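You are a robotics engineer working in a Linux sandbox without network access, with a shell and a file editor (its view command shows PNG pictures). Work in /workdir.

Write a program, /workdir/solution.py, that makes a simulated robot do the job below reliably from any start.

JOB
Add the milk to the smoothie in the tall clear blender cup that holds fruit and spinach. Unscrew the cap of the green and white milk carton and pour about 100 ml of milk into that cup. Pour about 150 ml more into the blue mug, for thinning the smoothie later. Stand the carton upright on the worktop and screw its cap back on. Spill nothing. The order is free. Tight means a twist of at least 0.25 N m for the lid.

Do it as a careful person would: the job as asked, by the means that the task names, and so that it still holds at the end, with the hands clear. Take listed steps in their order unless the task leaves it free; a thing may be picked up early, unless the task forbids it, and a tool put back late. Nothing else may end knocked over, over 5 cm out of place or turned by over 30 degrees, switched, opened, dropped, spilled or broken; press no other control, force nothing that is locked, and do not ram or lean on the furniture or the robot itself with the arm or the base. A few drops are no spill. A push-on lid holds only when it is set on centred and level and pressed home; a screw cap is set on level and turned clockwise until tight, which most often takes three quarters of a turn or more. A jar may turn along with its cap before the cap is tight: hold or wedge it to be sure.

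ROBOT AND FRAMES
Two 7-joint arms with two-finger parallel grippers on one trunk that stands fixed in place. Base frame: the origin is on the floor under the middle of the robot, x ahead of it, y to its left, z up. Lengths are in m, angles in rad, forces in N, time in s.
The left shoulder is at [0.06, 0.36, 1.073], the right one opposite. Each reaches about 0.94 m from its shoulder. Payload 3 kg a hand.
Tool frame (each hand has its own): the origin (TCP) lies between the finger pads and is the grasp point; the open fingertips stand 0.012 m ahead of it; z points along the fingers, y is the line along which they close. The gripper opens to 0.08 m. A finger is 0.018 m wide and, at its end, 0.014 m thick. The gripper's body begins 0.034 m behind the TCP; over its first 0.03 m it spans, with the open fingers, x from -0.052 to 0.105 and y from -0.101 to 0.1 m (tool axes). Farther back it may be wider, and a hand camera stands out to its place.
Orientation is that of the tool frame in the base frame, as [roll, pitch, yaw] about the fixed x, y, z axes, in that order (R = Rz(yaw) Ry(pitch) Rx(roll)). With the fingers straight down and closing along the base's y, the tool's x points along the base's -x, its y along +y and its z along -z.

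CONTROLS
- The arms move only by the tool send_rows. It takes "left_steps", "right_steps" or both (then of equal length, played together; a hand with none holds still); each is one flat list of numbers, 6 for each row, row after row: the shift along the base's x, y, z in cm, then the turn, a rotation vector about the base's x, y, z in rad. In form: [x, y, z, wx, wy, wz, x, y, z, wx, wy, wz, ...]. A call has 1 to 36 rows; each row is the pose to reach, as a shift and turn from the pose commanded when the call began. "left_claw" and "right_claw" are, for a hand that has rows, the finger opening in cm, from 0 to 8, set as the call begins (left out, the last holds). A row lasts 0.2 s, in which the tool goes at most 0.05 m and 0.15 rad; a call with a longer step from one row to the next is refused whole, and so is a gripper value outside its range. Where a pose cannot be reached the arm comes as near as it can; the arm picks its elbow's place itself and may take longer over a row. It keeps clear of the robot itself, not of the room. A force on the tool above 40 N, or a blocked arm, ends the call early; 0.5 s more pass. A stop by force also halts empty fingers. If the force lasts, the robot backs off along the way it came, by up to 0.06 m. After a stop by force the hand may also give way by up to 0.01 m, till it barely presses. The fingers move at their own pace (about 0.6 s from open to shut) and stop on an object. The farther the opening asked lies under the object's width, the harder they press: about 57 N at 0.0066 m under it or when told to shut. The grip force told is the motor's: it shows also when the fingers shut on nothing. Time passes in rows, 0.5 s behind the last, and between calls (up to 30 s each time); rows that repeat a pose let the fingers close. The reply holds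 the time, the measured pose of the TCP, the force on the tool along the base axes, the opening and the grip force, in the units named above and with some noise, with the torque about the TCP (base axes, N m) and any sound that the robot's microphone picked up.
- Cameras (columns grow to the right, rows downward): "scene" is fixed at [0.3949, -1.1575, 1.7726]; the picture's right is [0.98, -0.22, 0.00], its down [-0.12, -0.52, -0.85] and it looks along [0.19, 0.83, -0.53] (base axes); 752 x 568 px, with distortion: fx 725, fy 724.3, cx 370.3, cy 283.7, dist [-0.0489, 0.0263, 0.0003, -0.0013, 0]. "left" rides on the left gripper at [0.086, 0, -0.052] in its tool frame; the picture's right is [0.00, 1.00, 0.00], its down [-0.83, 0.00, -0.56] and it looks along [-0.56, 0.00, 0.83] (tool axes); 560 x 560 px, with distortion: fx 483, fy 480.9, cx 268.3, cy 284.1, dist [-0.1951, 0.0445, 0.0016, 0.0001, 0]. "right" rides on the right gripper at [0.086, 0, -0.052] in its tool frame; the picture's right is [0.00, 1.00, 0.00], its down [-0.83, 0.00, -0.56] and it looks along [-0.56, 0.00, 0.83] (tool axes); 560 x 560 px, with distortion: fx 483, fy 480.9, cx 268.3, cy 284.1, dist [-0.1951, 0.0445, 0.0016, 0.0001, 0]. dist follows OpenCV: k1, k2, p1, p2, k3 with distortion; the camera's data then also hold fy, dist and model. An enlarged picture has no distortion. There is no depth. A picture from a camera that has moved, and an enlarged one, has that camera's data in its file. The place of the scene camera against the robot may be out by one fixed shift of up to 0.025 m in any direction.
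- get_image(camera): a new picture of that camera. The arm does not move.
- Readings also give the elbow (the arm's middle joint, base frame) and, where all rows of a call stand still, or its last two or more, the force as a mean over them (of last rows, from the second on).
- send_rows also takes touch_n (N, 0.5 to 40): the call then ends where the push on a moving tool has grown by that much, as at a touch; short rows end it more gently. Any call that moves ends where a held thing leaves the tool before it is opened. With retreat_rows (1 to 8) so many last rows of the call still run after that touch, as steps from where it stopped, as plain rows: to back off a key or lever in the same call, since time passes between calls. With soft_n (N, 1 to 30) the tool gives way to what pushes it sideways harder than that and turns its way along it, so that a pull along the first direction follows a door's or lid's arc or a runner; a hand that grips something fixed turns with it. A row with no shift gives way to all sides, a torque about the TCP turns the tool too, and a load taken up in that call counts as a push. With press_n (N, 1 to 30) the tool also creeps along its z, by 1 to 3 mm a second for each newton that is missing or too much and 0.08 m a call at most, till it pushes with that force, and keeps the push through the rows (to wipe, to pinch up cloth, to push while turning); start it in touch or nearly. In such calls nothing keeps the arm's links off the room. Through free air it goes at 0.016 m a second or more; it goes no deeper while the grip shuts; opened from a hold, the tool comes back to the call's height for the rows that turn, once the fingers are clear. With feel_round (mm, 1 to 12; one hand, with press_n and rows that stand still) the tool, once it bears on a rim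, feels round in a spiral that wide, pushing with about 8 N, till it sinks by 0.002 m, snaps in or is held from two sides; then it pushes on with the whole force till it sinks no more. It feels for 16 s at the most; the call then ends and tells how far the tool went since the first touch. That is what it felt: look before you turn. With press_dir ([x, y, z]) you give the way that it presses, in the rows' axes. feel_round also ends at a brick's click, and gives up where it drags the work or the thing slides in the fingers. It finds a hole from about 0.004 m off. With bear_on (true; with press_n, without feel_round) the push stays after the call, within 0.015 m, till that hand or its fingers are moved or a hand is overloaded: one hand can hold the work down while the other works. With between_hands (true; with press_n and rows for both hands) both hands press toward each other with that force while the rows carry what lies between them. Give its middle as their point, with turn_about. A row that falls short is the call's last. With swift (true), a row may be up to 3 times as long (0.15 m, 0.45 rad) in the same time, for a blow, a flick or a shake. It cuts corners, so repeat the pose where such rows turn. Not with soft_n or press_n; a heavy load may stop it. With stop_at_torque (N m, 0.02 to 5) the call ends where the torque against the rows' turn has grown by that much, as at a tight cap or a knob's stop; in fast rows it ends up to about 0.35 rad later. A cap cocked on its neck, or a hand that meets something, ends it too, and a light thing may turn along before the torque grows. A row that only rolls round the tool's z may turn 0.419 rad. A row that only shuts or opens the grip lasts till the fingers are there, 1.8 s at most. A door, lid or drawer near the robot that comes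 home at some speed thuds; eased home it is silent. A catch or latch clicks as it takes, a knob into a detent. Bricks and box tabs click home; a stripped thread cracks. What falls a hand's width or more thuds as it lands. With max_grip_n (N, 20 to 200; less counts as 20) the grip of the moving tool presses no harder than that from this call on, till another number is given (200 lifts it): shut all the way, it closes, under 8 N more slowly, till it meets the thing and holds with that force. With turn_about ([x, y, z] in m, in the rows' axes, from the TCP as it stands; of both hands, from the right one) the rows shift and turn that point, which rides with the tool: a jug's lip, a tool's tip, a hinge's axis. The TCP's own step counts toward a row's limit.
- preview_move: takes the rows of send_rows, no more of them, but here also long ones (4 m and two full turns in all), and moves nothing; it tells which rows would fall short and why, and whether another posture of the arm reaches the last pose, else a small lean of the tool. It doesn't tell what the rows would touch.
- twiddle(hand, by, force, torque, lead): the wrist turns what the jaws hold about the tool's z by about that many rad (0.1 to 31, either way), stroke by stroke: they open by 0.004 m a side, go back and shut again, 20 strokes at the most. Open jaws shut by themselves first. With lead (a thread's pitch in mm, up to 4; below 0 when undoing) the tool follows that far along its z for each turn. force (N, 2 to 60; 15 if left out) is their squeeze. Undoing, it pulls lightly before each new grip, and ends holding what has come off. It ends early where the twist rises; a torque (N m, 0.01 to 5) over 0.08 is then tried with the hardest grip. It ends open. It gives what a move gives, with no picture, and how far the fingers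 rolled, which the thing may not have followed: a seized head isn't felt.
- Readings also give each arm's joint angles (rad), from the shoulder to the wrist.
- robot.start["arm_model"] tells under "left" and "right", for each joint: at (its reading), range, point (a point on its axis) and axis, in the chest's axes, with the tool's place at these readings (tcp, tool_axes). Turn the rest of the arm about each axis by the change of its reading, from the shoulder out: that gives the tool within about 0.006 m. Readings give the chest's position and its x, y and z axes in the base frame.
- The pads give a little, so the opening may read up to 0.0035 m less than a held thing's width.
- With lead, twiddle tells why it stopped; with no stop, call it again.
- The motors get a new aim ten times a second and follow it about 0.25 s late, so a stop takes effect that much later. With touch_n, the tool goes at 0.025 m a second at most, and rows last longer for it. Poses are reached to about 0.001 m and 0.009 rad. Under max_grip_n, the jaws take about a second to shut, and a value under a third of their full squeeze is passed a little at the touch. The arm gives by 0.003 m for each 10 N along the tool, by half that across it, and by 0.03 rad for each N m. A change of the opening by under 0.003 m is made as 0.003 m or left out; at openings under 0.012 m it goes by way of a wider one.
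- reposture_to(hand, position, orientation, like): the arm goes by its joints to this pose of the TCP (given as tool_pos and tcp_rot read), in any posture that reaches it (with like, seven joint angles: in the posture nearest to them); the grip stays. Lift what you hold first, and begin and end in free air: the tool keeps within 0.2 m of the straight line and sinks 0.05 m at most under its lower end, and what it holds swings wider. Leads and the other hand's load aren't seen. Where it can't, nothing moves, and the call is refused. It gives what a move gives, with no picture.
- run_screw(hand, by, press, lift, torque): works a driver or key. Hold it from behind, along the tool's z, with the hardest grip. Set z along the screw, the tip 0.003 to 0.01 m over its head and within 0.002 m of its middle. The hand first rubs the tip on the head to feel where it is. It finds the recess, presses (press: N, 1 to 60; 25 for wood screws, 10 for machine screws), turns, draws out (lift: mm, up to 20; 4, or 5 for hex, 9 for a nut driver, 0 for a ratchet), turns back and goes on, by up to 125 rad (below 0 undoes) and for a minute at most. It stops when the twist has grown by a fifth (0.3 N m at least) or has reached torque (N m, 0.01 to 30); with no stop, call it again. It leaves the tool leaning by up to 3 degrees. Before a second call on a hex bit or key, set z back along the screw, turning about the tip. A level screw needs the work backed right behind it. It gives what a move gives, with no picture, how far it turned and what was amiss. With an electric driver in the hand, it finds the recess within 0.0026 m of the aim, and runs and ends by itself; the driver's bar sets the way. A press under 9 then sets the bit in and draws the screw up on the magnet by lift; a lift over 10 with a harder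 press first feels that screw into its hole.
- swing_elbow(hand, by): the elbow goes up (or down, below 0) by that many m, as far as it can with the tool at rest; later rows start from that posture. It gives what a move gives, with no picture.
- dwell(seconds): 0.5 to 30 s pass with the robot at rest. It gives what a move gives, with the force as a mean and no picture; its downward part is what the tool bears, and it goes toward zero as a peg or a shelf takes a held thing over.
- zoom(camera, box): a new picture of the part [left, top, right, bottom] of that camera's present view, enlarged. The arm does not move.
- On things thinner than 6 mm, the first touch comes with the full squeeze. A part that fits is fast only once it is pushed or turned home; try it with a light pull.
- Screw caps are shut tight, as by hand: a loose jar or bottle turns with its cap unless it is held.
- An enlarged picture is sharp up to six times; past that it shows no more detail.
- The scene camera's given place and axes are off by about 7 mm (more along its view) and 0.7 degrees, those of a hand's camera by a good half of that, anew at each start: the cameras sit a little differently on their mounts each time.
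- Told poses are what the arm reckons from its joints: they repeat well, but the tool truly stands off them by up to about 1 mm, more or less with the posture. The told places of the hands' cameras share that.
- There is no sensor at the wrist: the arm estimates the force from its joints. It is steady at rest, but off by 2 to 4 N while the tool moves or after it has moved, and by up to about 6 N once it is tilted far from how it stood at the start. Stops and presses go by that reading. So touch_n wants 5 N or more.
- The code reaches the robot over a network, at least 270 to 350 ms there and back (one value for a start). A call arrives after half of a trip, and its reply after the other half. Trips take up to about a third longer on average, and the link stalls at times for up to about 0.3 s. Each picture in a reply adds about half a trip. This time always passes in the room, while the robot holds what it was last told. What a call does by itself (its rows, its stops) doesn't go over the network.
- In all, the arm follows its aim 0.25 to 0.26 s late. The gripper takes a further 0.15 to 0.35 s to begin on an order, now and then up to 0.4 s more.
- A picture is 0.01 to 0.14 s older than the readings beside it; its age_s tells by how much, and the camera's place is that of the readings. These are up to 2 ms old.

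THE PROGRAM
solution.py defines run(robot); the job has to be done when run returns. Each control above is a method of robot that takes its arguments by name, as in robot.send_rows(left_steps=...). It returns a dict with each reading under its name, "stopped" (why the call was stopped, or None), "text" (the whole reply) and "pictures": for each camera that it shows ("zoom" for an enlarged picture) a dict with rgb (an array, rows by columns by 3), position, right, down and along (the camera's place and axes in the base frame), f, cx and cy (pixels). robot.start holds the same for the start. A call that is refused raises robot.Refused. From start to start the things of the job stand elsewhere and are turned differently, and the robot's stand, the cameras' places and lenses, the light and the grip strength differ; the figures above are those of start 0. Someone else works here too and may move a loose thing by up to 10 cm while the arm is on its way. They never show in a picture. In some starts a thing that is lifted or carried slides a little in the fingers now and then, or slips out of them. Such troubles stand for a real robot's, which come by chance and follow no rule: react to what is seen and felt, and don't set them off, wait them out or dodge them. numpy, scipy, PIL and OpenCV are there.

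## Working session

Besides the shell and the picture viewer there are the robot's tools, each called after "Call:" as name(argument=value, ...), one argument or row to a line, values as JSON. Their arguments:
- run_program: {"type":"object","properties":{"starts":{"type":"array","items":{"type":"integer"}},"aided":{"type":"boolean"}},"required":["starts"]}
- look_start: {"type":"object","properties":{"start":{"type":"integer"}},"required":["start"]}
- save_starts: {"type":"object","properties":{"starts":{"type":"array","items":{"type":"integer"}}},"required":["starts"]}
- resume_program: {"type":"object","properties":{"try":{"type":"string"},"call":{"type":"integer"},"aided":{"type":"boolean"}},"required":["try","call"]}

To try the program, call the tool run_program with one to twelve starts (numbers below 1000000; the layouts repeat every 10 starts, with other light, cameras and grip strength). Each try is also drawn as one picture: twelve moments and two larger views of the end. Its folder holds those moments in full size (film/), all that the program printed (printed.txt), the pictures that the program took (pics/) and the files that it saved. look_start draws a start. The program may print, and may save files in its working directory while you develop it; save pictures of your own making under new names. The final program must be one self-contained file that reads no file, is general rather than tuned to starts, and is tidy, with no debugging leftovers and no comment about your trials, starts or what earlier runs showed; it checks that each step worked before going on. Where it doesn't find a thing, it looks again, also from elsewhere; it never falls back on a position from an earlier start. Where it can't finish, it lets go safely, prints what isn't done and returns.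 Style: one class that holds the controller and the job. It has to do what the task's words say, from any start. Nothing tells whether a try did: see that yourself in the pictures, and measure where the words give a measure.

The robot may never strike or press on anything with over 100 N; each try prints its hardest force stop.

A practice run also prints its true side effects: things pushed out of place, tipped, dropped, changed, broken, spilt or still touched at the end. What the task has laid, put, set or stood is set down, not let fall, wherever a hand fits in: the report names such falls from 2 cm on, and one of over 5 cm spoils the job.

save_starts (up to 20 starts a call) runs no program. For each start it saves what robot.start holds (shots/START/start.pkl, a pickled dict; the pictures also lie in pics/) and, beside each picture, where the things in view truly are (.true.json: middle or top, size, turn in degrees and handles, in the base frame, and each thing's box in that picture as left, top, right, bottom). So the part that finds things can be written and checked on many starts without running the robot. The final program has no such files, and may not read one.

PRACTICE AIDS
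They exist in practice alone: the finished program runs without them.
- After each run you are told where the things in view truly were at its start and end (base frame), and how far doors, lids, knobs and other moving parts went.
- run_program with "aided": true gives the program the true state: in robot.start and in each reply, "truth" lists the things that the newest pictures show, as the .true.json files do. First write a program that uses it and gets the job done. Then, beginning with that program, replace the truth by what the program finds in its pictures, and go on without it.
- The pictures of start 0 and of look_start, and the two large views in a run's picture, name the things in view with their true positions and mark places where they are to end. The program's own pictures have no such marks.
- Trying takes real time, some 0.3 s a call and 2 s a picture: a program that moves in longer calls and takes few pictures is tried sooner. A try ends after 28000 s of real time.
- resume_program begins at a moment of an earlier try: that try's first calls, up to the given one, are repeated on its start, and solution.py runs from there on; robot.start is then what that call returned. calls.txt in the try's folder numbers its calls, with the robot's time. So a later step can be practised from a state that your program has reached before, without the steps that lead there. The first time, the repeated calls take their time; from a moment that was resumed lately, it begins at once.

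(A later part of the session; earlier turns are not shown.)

View /workdir/pics/m0.png

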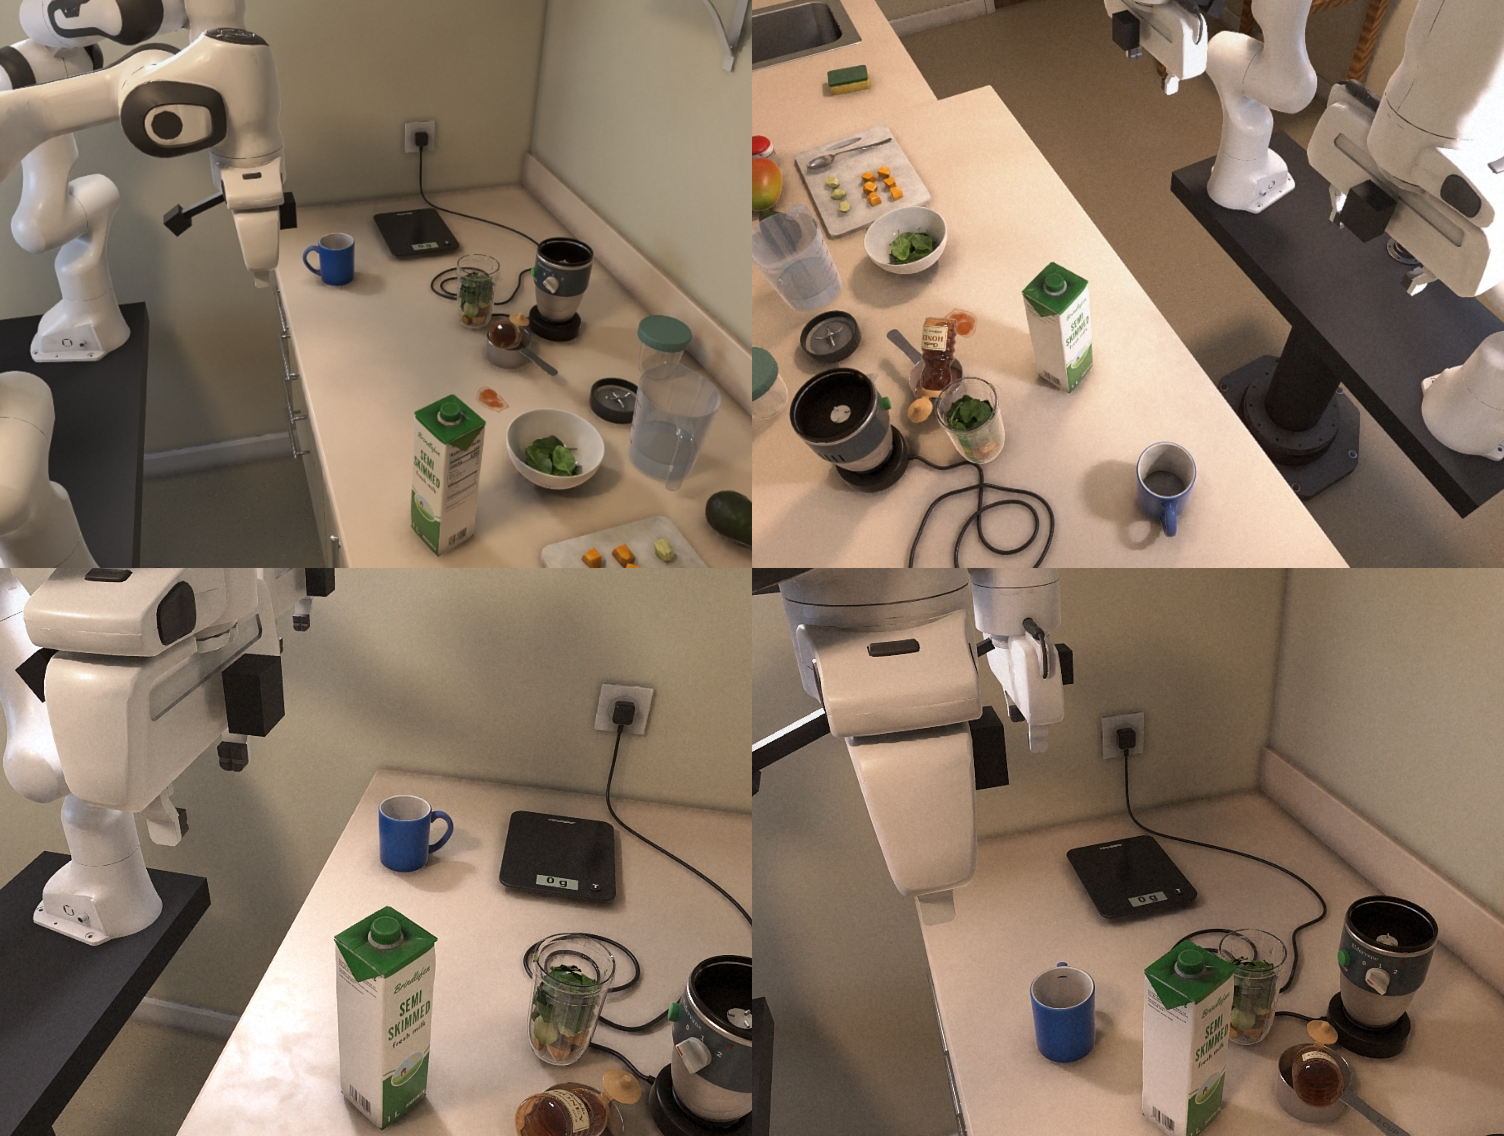

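View /workdir/pics/m4.png

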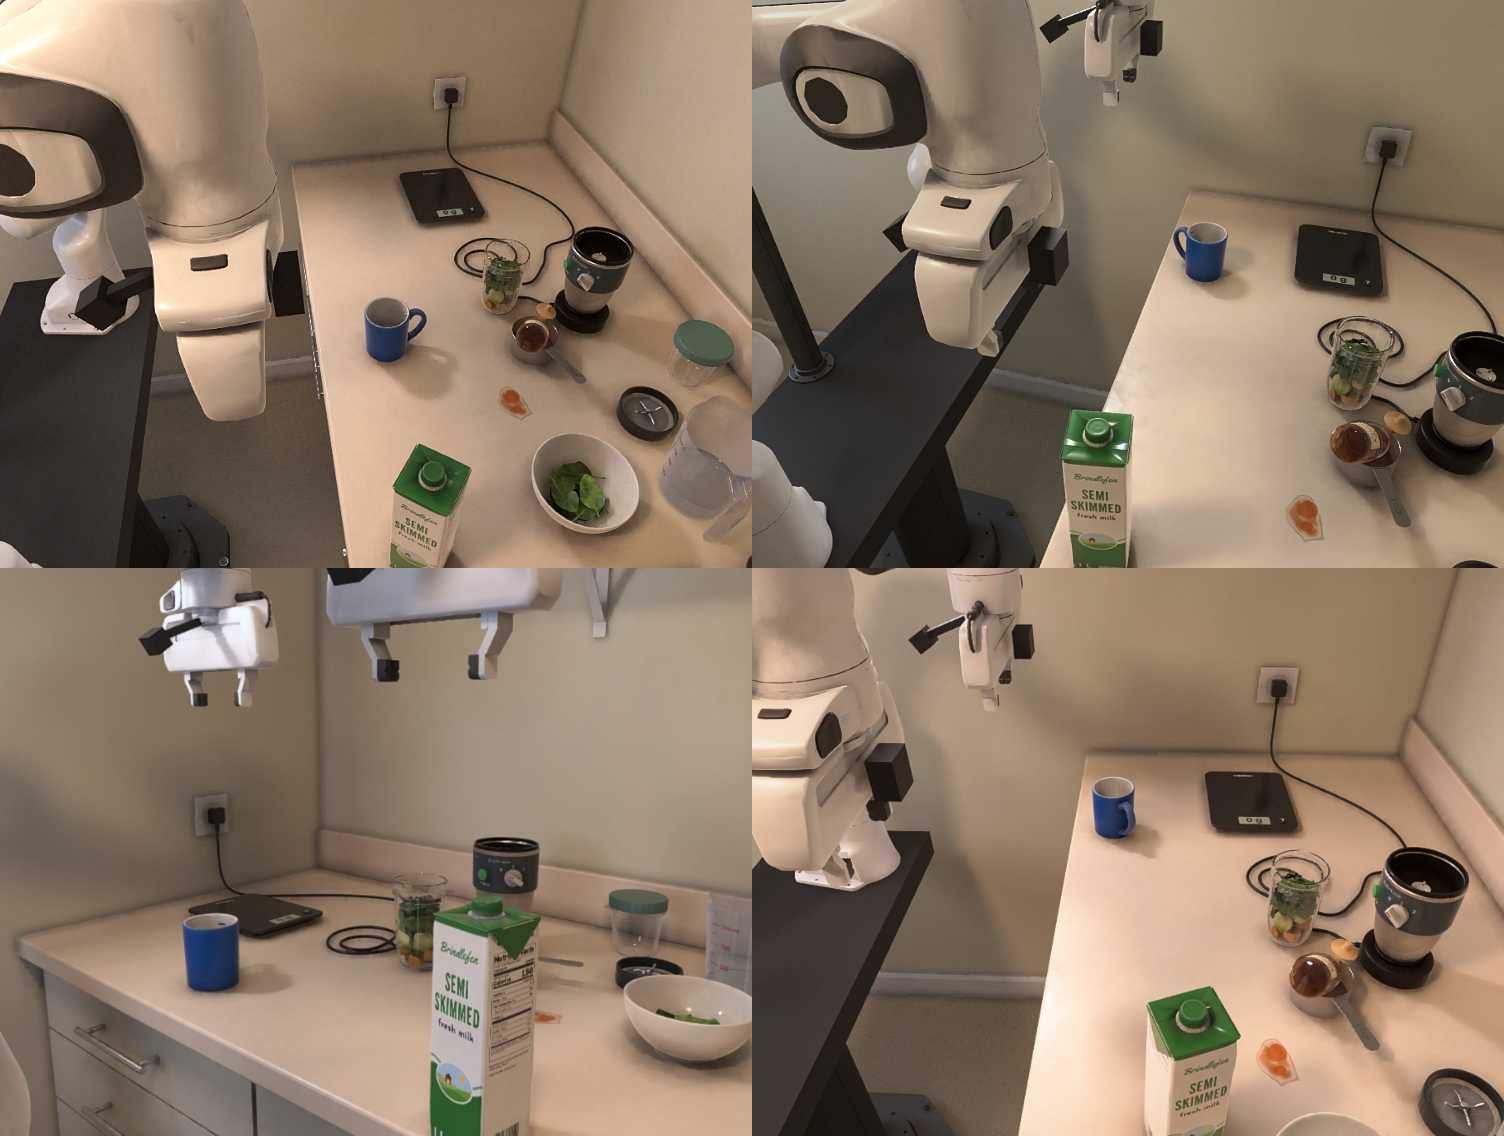

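View /workdir/pics/m8.png

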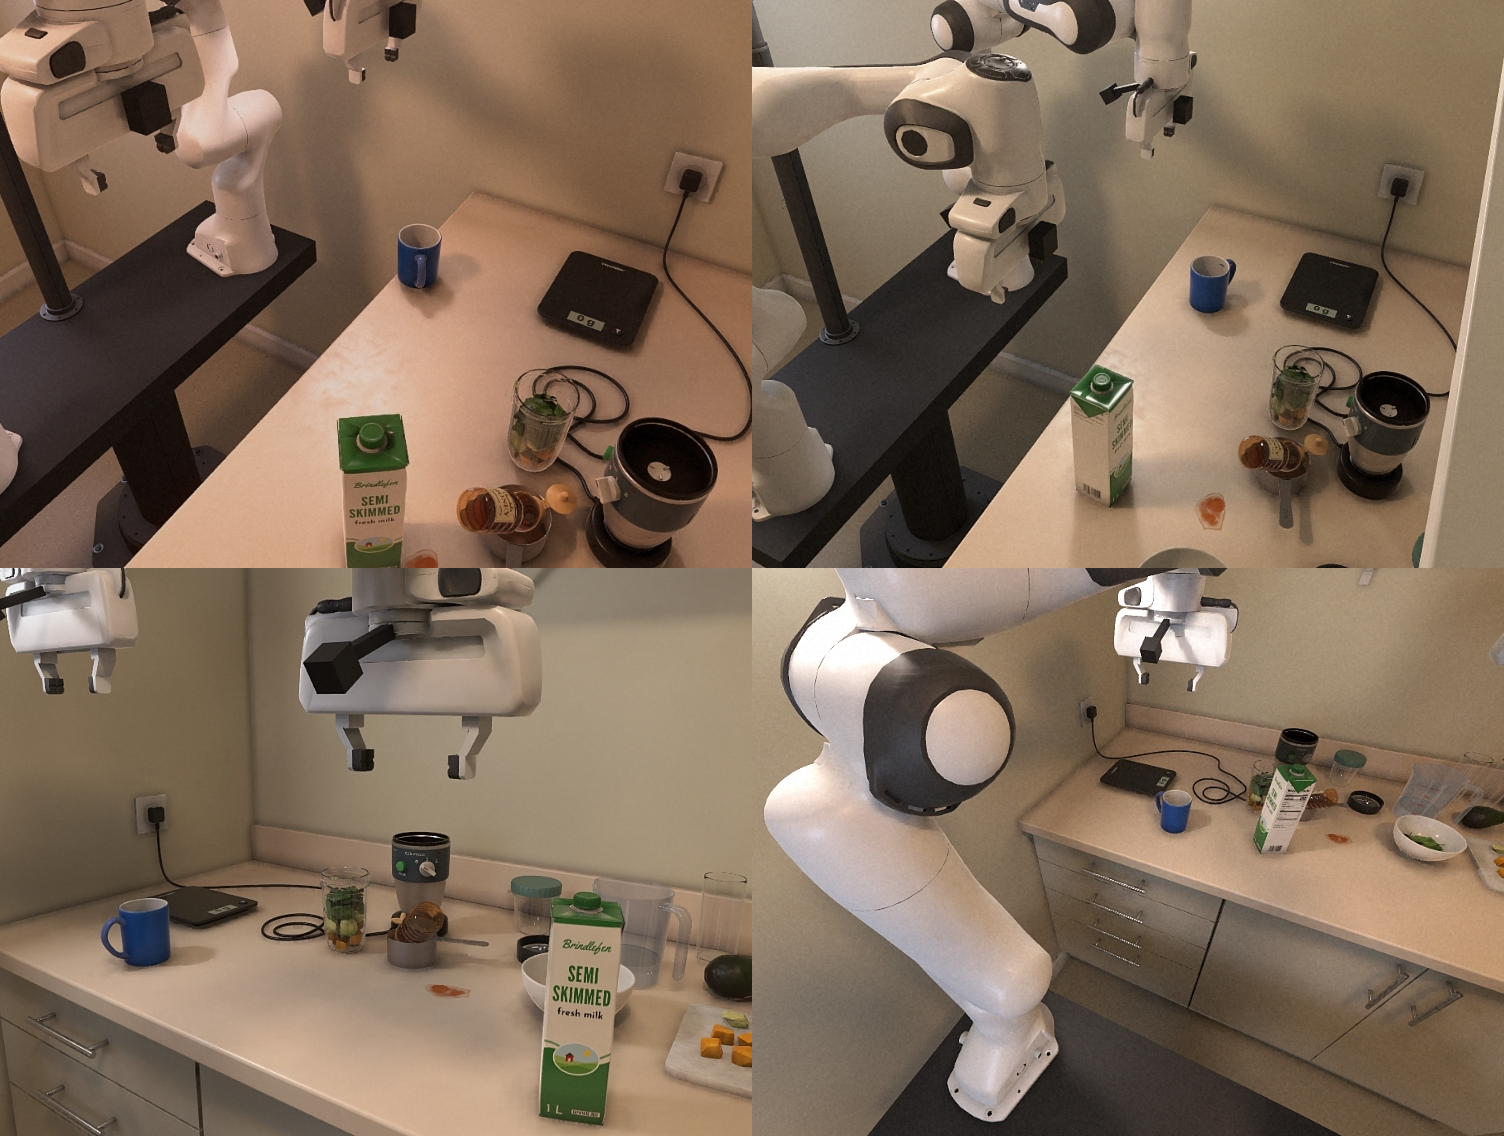

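```bash
cd /workdir; cat > solution.py <<'EOF'
import numpy as np, os, time, sys
def run(robot):
    print(os.getcwd(), sys.version, [a for a in dir(robot) if not a.startswith('_')])
    print(robot.start.get('truth'))
    for i in range(4):
        r=robot.dwell(seconds=0.5)
        print(r['text'] if i==0 else (r['t'], r['left_force'], r['right_force'], r['right_wrist_torque']))
    for i in range(3):
        r=robot.dwell(seconds=3)
        print((r['t'], r['left_force'], r['right_force'], r['right_wrist_torque']))
    print(list(r.keys()))
    r=robot.zoom(camera='scene', box=[320,320,450,420]); print(r['text']); print({k:v for k,v in r['pictures']['zoom'].items() if k!='rgb'}, r['pictures']['zoom']['rgb'].shape)
    r=robot.zoom(camera='scene', box=[480,350,680,510])
    r=robot.zoom(camera='scene', box=[480,220,640,350])
    r=robot.send_rows(right_steps=[0,0,1,0,0,0, 0,0,2,0,0,0]); print(r['text']); print(list(r.keys()), list(r['pictures'].keys()))
    for i in range(4):
        r=robot.dwell(seconds=1)
        print((r['t'], r['left_force'], r['right_force'], r['right_wrist_torque']))
    for k in range(4):
        r=robot.send_rows(right_steps=[0,0,0,0,0,.1]); print('roll',(r['t'], r['left_force'], r['right_force'], r['right_wrist_torque']))
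        for i in range(2):
            r=robot.dwell(seconds=1)
            print((r['t'], r['left_force'], r['right_force'], r['right_wrist_torque']))
    r=robot.send_rows(right_steps=[0,0,-1,0,0,0, 0,0,-2,0,0,0]); print(r['right_force'])
    for i in range(4):
        r=robot.dwell(seconds=1)
        print((r['t'], r['left_force'], r['right_force'], r['right_wrist_torque']))
    r=robot.preview_move(right_steps=[60,0,0,0,0,0]); print(r)
    r=robot.get_image(camera='left'); print(r['text']); print(r.get('truth'))
EOF
```

```text
(no output)
```

Call:
run_program(
  starts=[2],
  aided=true,
)

```text
start 2: the program ran to its end; ended at 56 s after 34 calls; force stops 0; side effects: none; picture: runs/002_start2/film.png
truly, at the start (base frame, m): milk carton middle [0.634, -0.011, 1.016], turned 57.0 degrees; tall blender cup middle [0.806, 0.099, 0.969], turned -75.0 degrees; mug middle [0.575, 0.43, 0.947], turned 18.0 degrees; worktop top [0.81, -0.04, 0.9], turned -90.0 degrees; lid middle [0.634, -0.011, 1.131], turned 57.0 degrees
truly, at the end (base frame, m): milk carton middle [0.634, -0.011, 1.016], turned 57.0 degrees; tall blender cup middle [0.806, 0.099, 0.969], turned -75.0 degrees; mug middle [0.575, 0.43, 0.947], turned 18.0 degrees; worktop top [0.81, -0.04, 0.9], turned -90.0 degrees; lid middle [0.634, -0.011, 1.131], turned 57.0 degrees
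 [0.5, 1.2, -2.1], [-0.13, 0.16, -0.12])
(36.5, [-0.2, 0.1, -0.1], [0.6, 1.2, -2.0], [-0.12, 0.16, -0.12])
roll (37.5, [0.0, 0.1, -0.2], [0.6, 0.7, -2.9], [-0.12, 0.23, -0.14])
(39.3, [-0.1, 0.1, -0.2], [0.6, 0.8, -2.8], [-0.14, 0.24, -0.14])
(41.1, [-0.1, 0.1, -0.3], [0.6, 0.7, -2.7], [-0.12, 0.23, -0.14])
roll (42.2, [-0.2, 0.2, -0.1], [-0.7, 1.1, -1.2], [-0.16, 0.06, -0.25])
(44.1, [0.0, 0.3, 0.0], [-0.6, 0.9, -1.0], [-0.14, 0.06, -0.25])
(45.9, [-0.2, 0.1, -0.1], [-0.4, 1.1, -1.0], [-0.16, 0.08, -0.25])
[0.7, 1.2, 0.7]
(49.0, [-0.2, 0.1, -0.2], [0.7, 1.0, 0.2], [-0.05, 0.24, -0.01])
(50.9, [-0.2, 0.1, -0.1], [0.8, 1.0, 0.3], [-0.06, 0.24, -0.02])
(52.8, [-0.1, 0.1, -0.1], [0.6, 1.1, 0.2], [-0.07, 0.23, -0.01])
(54.7, [-0.2, 0.2, 0.0], [0.5, 1.2, 0.3], [-0.07, 0.22, -0.02])
{'stopped': None, 'text': 'right hand would fall short: row 1 (row 1: the arm is stretched; short by 0.486 m and 0.0 rad; no clear posture reaches the last pose from here)', 'right hand would fall short': 'row 1 (row 1: the arm is stretched; short by 0.486 m and 0.0 rad; no clear posture reaches the last pose from here)', 'truth': [{'name': 'milk carton', 'centre': [0.634, -0.011, 1.016], 'size': [0.069, 0.069, 0.233], 'yaw': 57.0, 'tilt': 0, 'foot_top_z': [0.9, 1.133]}, {'name': 'tall blender cup', 'centre': [0.806, 0.099, 0.969], 'size': [0.095, 0.095, 0.138], 'yaw': -75.0, 'tilt': 0, 'foot_top_z': [0.9, 1.038]}, {'name': 'mug', 'centre': [0.575, 0.43, 0.947], 'size': [0.116, 0.078, 0.095], 'yaw': 18.0, 'tilt': 0, 'foot_top_z': [0.9, 0.995], 'handles': [[0.626, 0.447, 0.955]]}, {'name': 'worktop', 'top': [0.81, -0.04, 0.9], 'size': [1.48, 0.71], 'yaw': -90.0}, {'name': 'lid', 'centre': [0.634, -0.011, 1.131], 'size': [0.027, 0.027, 0.011], 'yaw': 57.0, 'tilt': 0, 'foot_top_z': [1.125, 1.136]}], 'pictures':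 {}}
taken
[{'name': 'milk carton', 'centre': [0.634, -0.011, 1.016], 'size': [0.069, 0.069, 0.233], 'yaw': 57.0, 'tilt': 0, 'foot_top_z': [0.9, 1.133]}, {'name': 'tall blender cup', 'centre': [0.806, 0.099, 0.969], 'size': [0.095, 0.095, 0.138], 'yaw': -75.0, 'tilt': 0, 'foot_top_z': [0.9, 1.038]}, {'name': 'mug', 'centre': [0.575, 0.43, 0.947], 'size': [0.116, 0.078, 0.095], 'yaw': 18.0, 'tilt': 0, 'foot_top_z': [0.9, 0.995], 'handles': [[0.626, 0.447, 0.955]]}, {'name': 'worktop', 'top': [0.81, -0.04, 0.9], 'size': [1.48, 0.71], 'yaw': -90.0}, {'name': 'lid', 'centre': [0.634, -0.011, 1.131], 'size': [0.027, 0.027, 0.011], 'yaw': 57.0, 'tilt': 0, 'foot_top_z': [1.125, 1.136]}]
```

```bash
cd /workdir; ls runs runs/002_start2 runs/002_start2/pics; cut -c1-400 runs/002_start2/printed.txt | head -90; head -12 runs/002_start2/calls.txt
```

```text
runs:
002_start2

runs/002_start2:
calls.txt
film
film.png
pics
printed.txt
solution.py

runs/002_start2/pics:
000_left.json
000_left.png
000_right.json
000_right.png
000_scene.json
000_scene.png
010_zoom.json
010_zoom.png
011_zoom.json
011_zoom.png
012_zoom.json
012_zoom.png
043_left.json
043_left.png
/workdir/runs/002_start2 3.13.15 (main, Aug  5 2026, 12:25:43) [GCC 15.3.0] ['Refused', 'start']
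[{'name': 'milk carton', 'centre': [0.634, -0.011, 1.016], 'size': [0.069, 0.069, 0.233], 'yaw': 57.0, 'tilt': 0, 'foot_top_z': [0.9, 1.133]}, {'name': 'tall blender cup', 'centre': [0.806, 0.099, 0.969], 'size': [0.095, 0.095, 0.138], 'yaw': -75.0, 'tilt': 0, 'foot_top_z': [0.9, 1.038]}, {'name': 'mug', 'centre': [0.575, 0.43, 0.947], 'size': [0.116, 0.078, 0.095], 'yaw': 18.0, 'tilt': 0, 'foot_t
t: 1.2
left_tool_pos: [0.4487, 0.2698, 1.2997]
left_tcp_rot: [3.14, 0.0, 3.14]
left_force: [0.0, 0.3, -0.3]
left_mean force: [-0.02, 0.22, -0.26]
left_wrist_torque: [-0.04, 0.0, -0.01]
left_width: 0.0801
left_grip_force: 0.0
left_joint angles: [0.07, -0.459, 0.113, 1.944, 0.049, 1.655, 0.176]
left_elbow: [-0.0068, 0.355, 1.393]
right_tool_pos: [0.542, -0.1265, 1.3277]
right_tcp_rot: [-3.142, 0.0, 3.141]
right_force: [-0.2, -0.1, 0.1]
right_mean force: [-0.16, -0.24, 0.31]
right_wrist_torque: [-0.01, -0.01, 0.01]
right_width: 0.0801
right_grip_force: 0.0
right_joint angles: [0.356, 0.002, 0.094, 1.4, 0.0, 1.74, 0.452]
right_elbow: [0.135, -0.3239, 1.389]
chest position: [0.0, -0.0002, 1.0731]
chest axes: [[1.0, 0.0, 0.0], [0.0, 1.0, 0.0], [0.0, 0.0, 1.0]]
(2.5, [0.0, 0.3, -0.3], [0.0, -0.4, 0.4], [0.02, 0.0, 0.01])
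(4.0, [-0.1, 0.3, -0.4], [-0.1, -0.3, 0.2], [0.01, -0.01, 0.01])
(5.4, [0.0, 0.2, -0.2], [-0.2, -0.2, 0.1], [0.01, -0.02, 0.02])
(9.2, [0.0, 0.2, -0.3], [-0.1, -0.2, 0.2], [0.02, -0.01, 0.02])
(13.1, [-0.1, 0.3, -0.2], [-0.2, -0.3, 0.4], [0.02, -0.01, 0.01])
(16.9, [-0.1, 0.2, -0.3], [-0.3, -0.2, 0.2], [0.02, -0.02, 0.01])
['stopped', 'text', 't', 'left_tool_pos', 'left_tcp_rot', 'left_force', 'left_mean force', 'left_wrist_torque', 'left_width', 'left_grip_force', 'left_joint angles', 'left_elbow', 'right_tool_pos', 'right_tcp_rot', 'right_force', 'right_mean force', 'right_wrist_torque', 'right_width', 'right_grip_force', 'right_joint angles', 'right_elbow', 'chest position', 'chest axes', 'truth', 'pictures']
5.65 times; it has an f, cx and cy of its own
{'position': array([ 0.7318, -0.4972,  1.5572]), 'right': array([0.9683, 0.2499, 0.    ]), 'down': array([ 0.1403, -0.5435, -0.8276]), 'along': array([-0.2068,  0.8014, -0.5613]), 'f': 4025.6, 'cx': 292.3, 'cy': -205.4, 'age_s': 0.111} (567, 752, 3)
t: 19.6
left_tool_pos: [0.4487, 0.2698, 1.2997]
left_tcp_rot: [3.14, 0.0, 3.14]
left_force: [-0.1, 0.2, -0.3]
left_wrist_torque: [-0.04, -0.01, -0.01]
left_width: 0.0801
left_grip_force: 0.1
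left_joint angles: [0.07, -0.459, 0.113, 1.944, 0.049, 1.655, 0.176]
left_elbow: [-0.0068, 0.355, 1.393]
right_tool_pos: [0.5418, -0.1268, 1.3472]
right_tcp_rot: [-3.142, 0.0, 3.141]
right_force: [0.2, 0.1, -1.5]
right_wrist_torque: [0.09, 0.09, -0.19]
right_width: 0.0801
right_grip_force: 0.0
right_joint angles: [0.358, 0.031, 0.098, 1.309, -0.003, 1.803, 0.454]
right_elbow: [0.1439, -0.32, 1.3859]
right joints allow a turn about the tool's z of: [1.571, -4.014]
chest position: [0.0, -0.0002, 1.0731]
chest axes: [[1.0, 0.0, 0.0], [0.0, 1.0, 0.0], [0.0, 0.0, 1.0]]
['stopped', 'text', 't', 'left_tool_pos', 'left_tcp_rot', 'left_force', 'left_wrist_torque', 'left_width', 'left_grip_force', 'left_joint angles', 'left_elbow', 'right_tool_pos', 'right_tcp_rot', 'right_force', 'right_wrist_torque', 'right_width', 'right_grip_force', 'right_joint angles', 'right_elbow', "right joints allow a turn about the tool's z of", 'chest position', 'chest axes', 'truth', 'pi
(21.5, [0.0, 0.1, -0.2], [0.2, 0.1, -1.8], [0.09, 0.08, -0.19])
(23.3, [-0.1, 0.2, -0.3], [0.3, 0.2, -1.7], [0.07, 0.09, -0.19])
(25.2, [-0.2, 0.2, -0.3], [0.2, 0.2, -1.7], [0.08, 0.08, -0.19])
(27.0, [-0.1, 0.2, -0.3], [0.2, 0.2, -1.7], [0.08, 0.09, -0.19])
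roll (28.0, [-0.1, 0.2, -0.3], [0.5, 1.0, -2.5], [-0.01, 0.18, -0.22])
(29.9, [-0.1, 0.0, -0.3], [0.4, 1.2, -2.5], [-0.03, 0.17, -0.22])
(31.8, [-0.1, 0.3, -0.1], [0.6, 0.8, -2.5], [0.02, 0.19, -0.22])
roll (32.8, [-0.1, 0.2, -0.1], [0.6, 1.5, -2.1], [-0.15, 0.17, -0.12])
(34.6, [0.0, 0.1, -0.1], [0.5, 1.2, -2.1], [-0.13, 0.16, -0.12])
(36.5, [-0.2, 0.1, -0.1], [0.6, 1.2, -2.0], [-0.12, 0.16, -0.12])
roll (37.5, [0.0, 0.1, -0.2], [0.6, 0.7, -2.9], [-0.12, 0.23, -0.14])
(39.3, [-0.1, 0.1, -0.2], [0.6, 0.8, -2.8], [-0.14, 0.24, -0.14])
(41.1, [-0.1, 0.1, -0.3], [0.6, 0.7, -2.7], [-0.12, 0.23, -0.14])
roll (42.2, [-0.2, 0.2, -0.1], [-0.7, 1.1, -1.2], [-0.16, 0.06, -0.25])
(44.1, [0.0, 0.3, 0.0], [-0.6, 0.9, -1.0], [-0.14, 0.06, -0.25])
(45.9, [-0.2, 0.1, -0.1], [-0.4, 1.1, -1.0], [-0.16, 0.08, -0.25])
[0.7, 1.2, 0.7]
(49.0, [-0.2, 0.1, -0.2], [0.7, 1.0, 0.2], [-0.05, 0.24, -0.01])
(50.9, [-0.2, 0.1, -0.1], [0.8, 1.0, 0.3], [-0.06, 0.24, -0.02])
(52.8, [-0.1, 0.1, -0.1], [0.6, 1.1, 0.2], [-0.07, 0.23, -0.01])
(54.7, [-0.2, 0.2, 0.0], [0.5, 1.2, 0.3], [-0.07, 0.22, -0.02])
{'stopped': None, 'text': 'right hand would fall short: row 1 (row 1: the arm is stretched; short by 0.486 m and 0.0 rad; no clear posture reaches the last pose from here)', 'right hand would fall short': 'row 1 (row 1: the arm is stretched; short by 0.486 m and 0.0 rad; no clear posture reaches the last pose from here)', 'truth': [{'name': 'milk carton', 'centre': [0.634, -0.011, 1.016], 'size': 
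taken
[{'name': 'milk carton', 'centre': [0.634, -0.011, 1.016], 'size': [0.069, 0.069, 0.233], 'yaw': 57.0, 'tilt': 0, 'foot_top_z': [0.9, 1.133]}, {'name': 'tall blender cup', 'centre': [0.806, 0.099, 0.969], 'size': [0.095, 0.095, 0.138], 'yaw': -75.0, 'tilt': 0, 'foot_top_z': [0.9, 1.038]}, {'name': 'mug', 'centre': [0.575, 0.43, 0.947], 'size': [0.116, 0.078, 0.095], 'yaw': 18.0, 'tilt': 0, 'foot_t
1 1.2 s dwell
2 2.5 s dwell
3 4.0 s dwell
4 5.4 s dwell
5 9.2 s dwell
6 13.1 s dwell
7 16.9 s dwell
8 17.2 s zoom
9 17.7 s zoom
10 18.2 s zoom
11 19.6 s send_rows
12 21.5 s dwell
```

```bash
cd /workdir; cat > mont.py <<'EOF'
import sys
from PIL import Image
def mont(files,out,cols=None,size=None):
    ims=[Image.open(f).convert('RGB') for f in files]
    if size: ims=[i.resize((int(i.width*size/i.height),size),Image.LANCZOS) for i in ims]
    cols=cols or len(ims); w=max(i.width for i in ims); h=max(i.height for i in ims)
    W=Image.new('RGB',(w*cols,h*((len(ims)+cols-1)//cols)))
    for j,i in enumerate(ims): W.paste(i,((j%cols)*w,(j//cols)*h))
    W.save(out)
if __name__=='__main__':
    mont(sys.argv[4:],sys.argv[1],int(sys.argv[2]),int(sys.argv[3]) or None)
EOF
python3 mont.py pics/a.png 2 480 runs/002_start2/pics/01[012]_zoom.png runs/002_start2/pics/043_left.png
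```

```text
(no output)
```

View /workdir/pics/a.png

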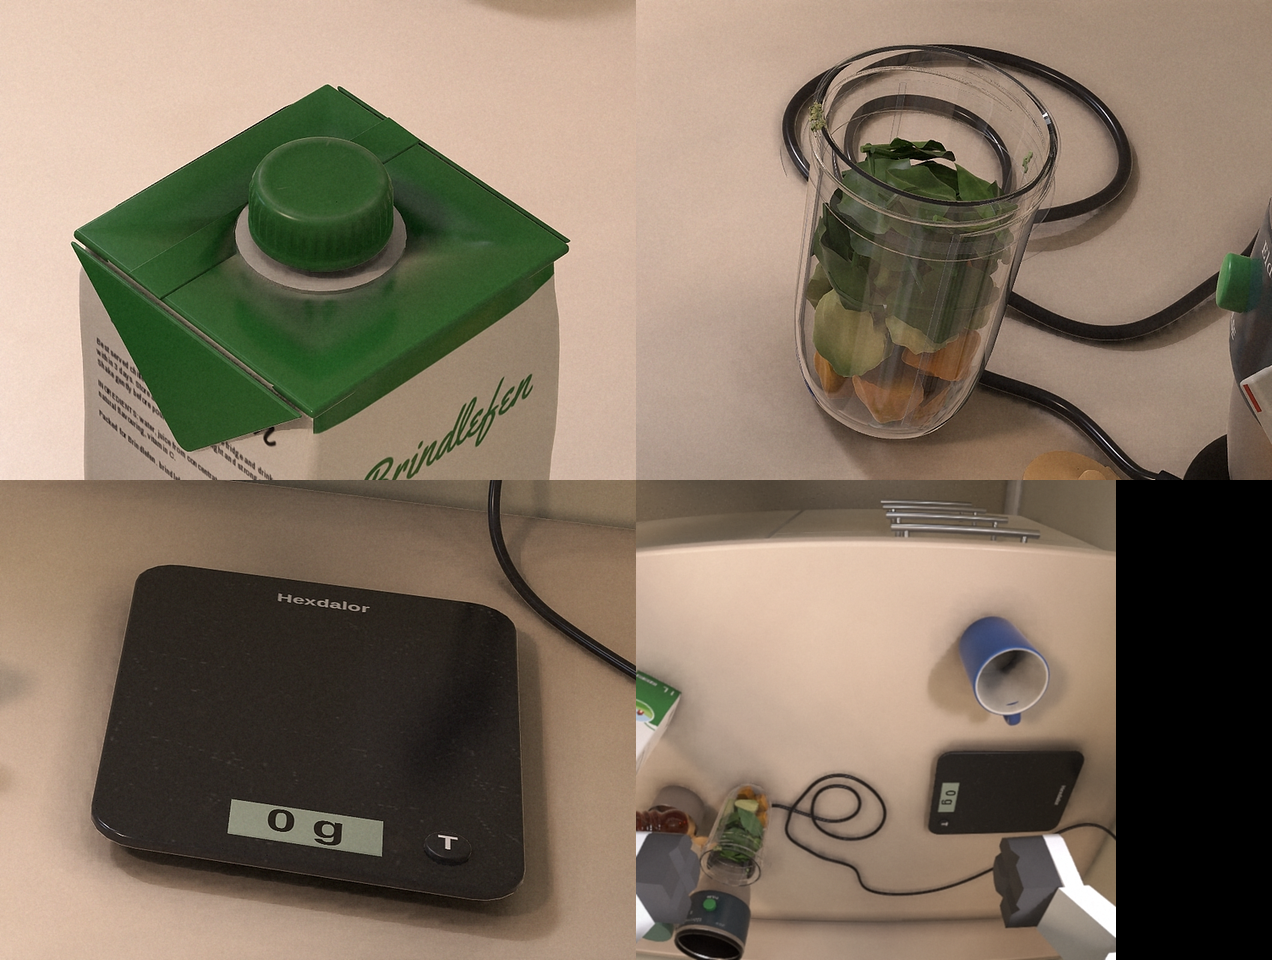

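```bash
mkdir -p /workdir/dev; cd /workdir/dev; cat > kin.py <<'EOF'
import numpy as np, pickle
from scipy.spatial.transform import Rotation as Rot
def skew(a): return np.array([[0,-a[2],a[1]],[a[2],0,-a[0]],[-a[1],a[0],0]])
def rot(axis,ang):
    K=skew(axis); return np.eye(3)+np.sin(ang)*K+(1-np.cos(ang))*K@K
class Arm:
    def __init__(s,start,hand):
        m=start['arm_model'][hand]; c=np.array(start['chest position'])
        s.q0=np.array(m['at']); s.lim=np.array(m['range']); s.P=np.array(m['point'])+c
        s.A=np.array(m['axis']); s.A/=np.linalg.norm(s.A,axis=1)[:,None]
        s.p0=np.array(m['tcp'])+c; s.R0=Rot.from_matrix(np.array(m['tool_axes']).T).as_matrix()
    def fk(s,q):
        R=np.eye(3); t=np.zeros(3); P=[];A=[]
        for i in range(7):
            P.append(R@s.P[i]+t); A.append(R@s.A[i])
            Ri=rot(s.A[i],q[i]-s.q0[i]); t=t+R@(s.P[i]-Ri@s.P[i]); R=R@Ri
        return R@s.p0+t,R@s.R0,np.array(P),np.array(A)
    def ik(s,p,R,q,it=100,margin=0.05,pref=None):
        q=np.array(q,float)
        for k in range(it):
            pp,RR,P,A=s.fk(q)
            e=np.r_[p-pp,0.3*Rot.from_matrix(R@RR.T).as_rotvec()]
            if np.linalg.norm(e)<2e-4 and (pref is None or k>20): return q,True
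            J=np.r_[np.cross(A,pp-P).T,0.3*A.T]
            Ji=J.T@np.linalg.inv(J@J.T+1e-4*np.eye(6))
            d=Ji@e
            if pref is not None and k<20: d+=(np.eye(7)-Ji@J)@(pref-q)*0.5
            d*=min(1,0.3/np.abs(d).max())
            q=np.clip(q+d,s.lim[:,0]+margin,s.lim[:,1]-margin)
        return q,False
def side(yaw,up=1,roll=0):
    z=np.array([np.cos(yaw),np.sin(yaw),0]); x=np.array([0,0,up*1.]); 
    return np.c_[x,np.cross(z,x),z]@rot([0,0,1],roll)
start=pickle.load(open('/workdir/shots/0/start.pkl','rb'))
arms={h:Arm(start,h) for h in('left','right')}
EOF
cat > t1.py <<'EOF'
from kin import *
np.set_printoptions(precision=2,suppress=True,linewidth=200)
a=arms['right']; rng=np.random.default_rng(0)
for pos in [(0.634,-0.488),(0.522,-0.236),(0.739,-0.186),(0.65,-0.01)]:
  for yaw in (-45,-20,0,20,45,70,90,110):
    sols=[]
    for k in range(25):
        q=np.array([rng.uniform(-1,1),rng.uniform(-.5,1.2),rng.uniform(-1.3,1.3),rng.uniform(1,2.5),rng.uniform(-2.5,2.5),rng.uniform(0,2),rng.uniform(-3,2)])
        q,ok=a.ik(np.r_[pos,1.02],side(np.radians(yaw),1),q,it=60)
        if ok:
            P=a.fk(q)[2]
            if abs(q[0])<1.7 and P[3,2]>1.1: sols.append((min((q[:6]-a.lim[:6,0]).min(),(a.lim[:6,1]-q[:6]).min()),q,P[3],P[5]))
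    sols.sort(key=lambda s:-s[0])
    print(pos,yaw,len(sols))
    for sg in (1,-1):
        ss=[s for s in sols if s[1][4]*sg>0]
        if ss: print('     %.2f'%ss[0][0],*ss[0][1:])
EOF
time python3 t1.py
```

```text
(0.634, -0.488) -45 14
     0.62 [ 0.94  0.23 -0.97  2.41 -2.22  1.03 -0.33] [ 0.18 -0.3   1.37] [ 0.47 -0.36  1.1 ]
(0.634, -0.488) -20 0
(0.634, -0.488) 0 12
     0.13 [ 1.37 -0.72 -1.7   2.43  2.74  0.76 -0.45] [ 0.1  -0.59  1.3 ] [ 0.43 -0.53  1.1 ]
(0.634, -0.488) 20 4
     0.62 [-1.25  0.2   0.84  2.42  2.23  1.07  0.35] [ 0.15 -0.45  1.37] [ 0.43 -0.53  1.1 ]
(0.634, -0.488) 45 12
     0.81 [ 1.54 -0.61 -1.98  2.23  1.46  0.98  0.6 ] [ 0.13 -0.57  1.31] [ 0.45 -0.6   1.09]
(0.634, -0.488) 70 11
     1.13 [-0.13  0.55 -0.54  1.91  1.56  1.94  0.71] [ 0.28 -0.43  1.3 ] [ 0.51 -0.66  1.09]
(0.634, -0.488) 90 14
     1.04 [-0.62  0.69  0.05  1.58  1.15  1.99  0.79] [ 0.28 -0.51  1.27] [ 0.57 -0.69  1.08]
(0.634, -0.488) 110 13
     0.80 [-0.57  0.93  0.05  1.16  1.    2.29  0.85] [ 0.32 -0.52  1.2 ] [ 0.64 -0.71  1.08]
(0.522, -0.236) -45 10
     0.50 [ 1.66  0.12 -0.97  2.54 -1.6   1.44 -0.53] [ 0.12 -0.27  1.38] [ 0.34 -0.12  1.1 ]
(0.522, -0.236) -20 14
     0.36 [-0.89 -0.83  1.46  2.67 -2.    0.6  -0.04] [-0.02 -0.13  1.29] [ 0.33 -0.17  1.11]
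(0.522, -0.236) 0 12
     0.23 [-0.65 -0.42  1.12  2.8  -2.64  0.93  0.1 ] [ 0.03 -0.24  1.38] [ 0.31 -0.23  1.11]
(0.522, -0.236) 20 0
(0.522, -0.236) 45 12
     0.33 [ 1.38 -0.7  -1.41  2.71  2.17  0.71 -0.02] [ 0.1  -0.57  1.32] [ 0.38 -0.38  1.11]
(0.522, -0.236) 70 18
     0.45 [-1.65  0.4   1.52  2.58  1.56  1.11  0.49] [ 0.13 -0.49  1.36] [ 0.41 -0.42  1.1 ]
(0.522, -0.236) 90 14
     0.68 [ 0.6   0.28 -0.83  2.36  1.51  1.85  0.56] [ 0.21 -0.33  1.36] [ 0.48 -0.44  1.09]
(0.522, -0.236) 110 15
     0.95 [ 0.48  0.47 -0.73  2.09  1.3   2.12  0.53] [ 0.26 -0.32  1.33] [ 0.55 -0.45  1.1 ]
(0.739, -0.186) -45 11
     1.16 [ 0.73  0.56 -0.26  1.81 -1.67  1.28 -0.75] [ 0.25 -0.22  1.3 ] [ 0.55 -0.08  1.08]
(0.739, -0.186) -20 16
     0.05 [ 1.36  1.32 -1.09  1.85  1.35 -0.53 -3.06] [ 0.2  -0.07  1.11] [ 0.54 -0.12  0.93]
     0.77 [ 1.46  0.96 -1.28  1.94 -1.92  0.45 -0.16] [ 0.17 -0.1   1.24] [ 0.54 -0.13  1.11]
(0.739, -0.186) 0 9
     0.15 [ 0.78  0.39 -0.48  2.08 -2.71  0.84 -0.11] [ 0.22 -0.26  1.34] [ 0.53 -0.2   1.11]
(0.739, -0.186) 20 0
(0.739, -0.186) 45 11
     0.74 [-0.86  0.76  1.12  1.98  2.12  0.6   0.14] [ 0.28 -0.5   1.28] [ 0.58 -0.32  1.11]
(0.739, -0.186) 70 12
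     1.15 [-0.43  0.58  0.5   1.85  1.66  1.14  0.7 ] [ 0.29 -0.42  1.3 ] [ 0.61 -0.36  1.09]
(0.739, -0.186) 90 13
     1.03 [-0.12  0.7   0.09  1.58  1.49  1.57  0.87] [ 0.33 -0.39  1.26] [ 0.67 -0.39  1.08]
(0.739, -0.186) 110 14
     0.76 [-0.07  0.96  0.01  1.13  1.35  1.93  1.01] [ 0.37 -0.38  1.19] [ 0.74 -0.41  1.07]
(0.65, -0.01) -45 11
     1.07 [ 0.9   0.66 -0.07  1.64 -1.5   1.59 -0.84] [ 0.22 -0.16  1.27] [0.46 0.09 1.08]
(0.65, -0.01) -20 8
     1.00 [ 0.95  0.46 -0.2   1.96 -1.86  1.22 -0.65] [ 0.2  -0.2   1.32] [0.44 0.01 1.09]
(0.65, -0.01) 0 14
     0.05 [-1.42 -1.35  1.97  2.05  0.97 -0.53 -2.62] [ 0.09 -0.04  1.11] [ 0.44 -0.05  0.94]
     0.62 [ 1.29  0.43 -0.65  2.08 -2.24  0.89 -0.34] [ 0.16 -0.19  1.33] [ 0.44 -0.04  1.1 ]
(0.65, -0.01) 20 2
     0.07 [-1.53 -0.61  2.07  2.11 -2.79  0.75  0.28] [ 0.12 -0.15  1.31] [ 0.45 -0.06  1.1 ]
(0.65, -0.01) 45 10
     0.18 [-0.57  0.64  1.1   2.09  2.68  0.71 -0.23] [ 0.28 -0.42  1.3 ] [ 0.52 -0.17  1.11]
(0.65, -0.01) 70 12
     0.96 [-0.53  0.64  1.    2.02  1.9   0.77  0.39] [ 0.29 -0.41  1.3 ] [ 0.55 -0.19  1.1 ]
(0.65, -0.01) 90 17
     1.16 [-0.04  0.54  0.36  1.87  1.65  1.26  0.72] [ 0.29 -0.34  1.3 ] [ 0.59 -0.22  1.09]
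(0.65, -0.01) 110 16
     1.03 [ 0.28  0.7  -0.08  1.58  1.52  1.7   0.86] [ 0.32 -0.29  1.26] [ 0.66 -0.23  1.08]
real	0m5.355s
user	0m5.453s
sys	0m0.036s
```

```bash
cd /workdir/dev; cat > cam.py <<'EOF'
import numpy as np, cv2, json, pickle
from PIL import Image
def load(path):
    c=json.load(open(path.replace('.png','.json'))); c['rgb']=np.array(Image.open(path).convert('RGB')); return c
def proj(c,P):
    P=np.asarray(P,float); d=P-np.array(c['position'])
    x=d@np.array(c['right']); y=d@np.array(c['down']); z=d@np.array(c['along'])
    z=np.where(z>1e-4,z,np.nan); x=x/z;y=y/z
    if 'dist' in c:
        k1,k2,p1,p2,k3=c['dist']; r2=x*x+y*y; f=1+k1*r2+k2*r2**2+k3*r2**3
        f=np.where(r2<1.2,f,np.nan)
        x,y=x*f+2*p1*x*y+p2*(r2+2*x*x), y*f+p1*(r2+2*y*y)+2*p2*x*y
    return np.stack([c['f']*x+c['cx'],c.get('fy',c['f'])*y+c['cy']],-1)
def ray(c,uv):
    uv=np.asarray(uv,float).reshape(-1,1,2)
    K=np.array([[c['f'],0,c['cx']],[0,c.get('fy',c['f']),c['cy']],[0,0,1.]])
    n=cv2.undistortPointsIter(uv,K,np.array(c.get('dist',np.zeros(5)),float),None,None,(3,30,1e-9)).reshape(-1,2)
    return n[:,:1]*np.array(c['right'])+n[:,1:]*np.array(c['down'])+np.array(c['along'])
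def onz(c,uv,z):
    r=ray(c,uv); p=np.array(c['position']); return p+r*((z-p[2])/r[:,2:])
def ortho(c,xs,ys,z):
    X,Y=np.meshgrid(xs,ys,indexing='ij'); uv=np.nan_to_num(proj(c,np.stack([X,Y,X*0+z],-1)),nan=-10).astype('f4')
    return cv2.remap(c['rgb'],uv[...,0],uv[...,1],cv2.INTER_LINEAR)
EOF
cat > t2.py <<'EOF'
from cam import *
xs=np.arange(0.4,-0.42,-0.0012); ys=np.arange(0.78,-0.78,-0.0012)
st=[]
for i in range(20):
    t=json.load(open(f'../shots/{i}/pics/000_scene.true.json')); w=[x for x in t['things'] if x['name']=='worktop'][0]['top']
    for n in('left','right','scene'):
        o=ortho(load(f'../shots/{i}/pics/000_{n}.png'),xs+w[0],ys+w[1],0.905).astype('f2'); o[o.sum(2)==0]=np.nan; st.append(o)
st=np.array(st); m=np.concatenate([np.nanmedian(st[:,i:i+50].astype('f4'),0) for i in range(0,st.shape[1],50)]); m=np.ascontiguousarray(np.nan_to_num(m).astype('u1'))
for x in np.arange(-.4,.41,.1):
    r=int((0.4-x)/.0012); cv2.line(m,(0,r),(2000,r),(0,255,255),1); cv2.putText(m,'%.1f'%x,(0,r),0,.5,(255,255,0),1)
for y in np.arange(-.7,.71,.1):
    r=int((0.78-y)/.0012); cv2.line(m,(r,0),(r,2000),(0,255,255),1); cv2.putText(m,'%.1f'%y,(r,15),0,.5,(255,255,0),1)
Image.fromarray(m).save('../pics/a.png')
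EOF
python3 t2.py 2>/dev/null
```

```text
(no output)
```

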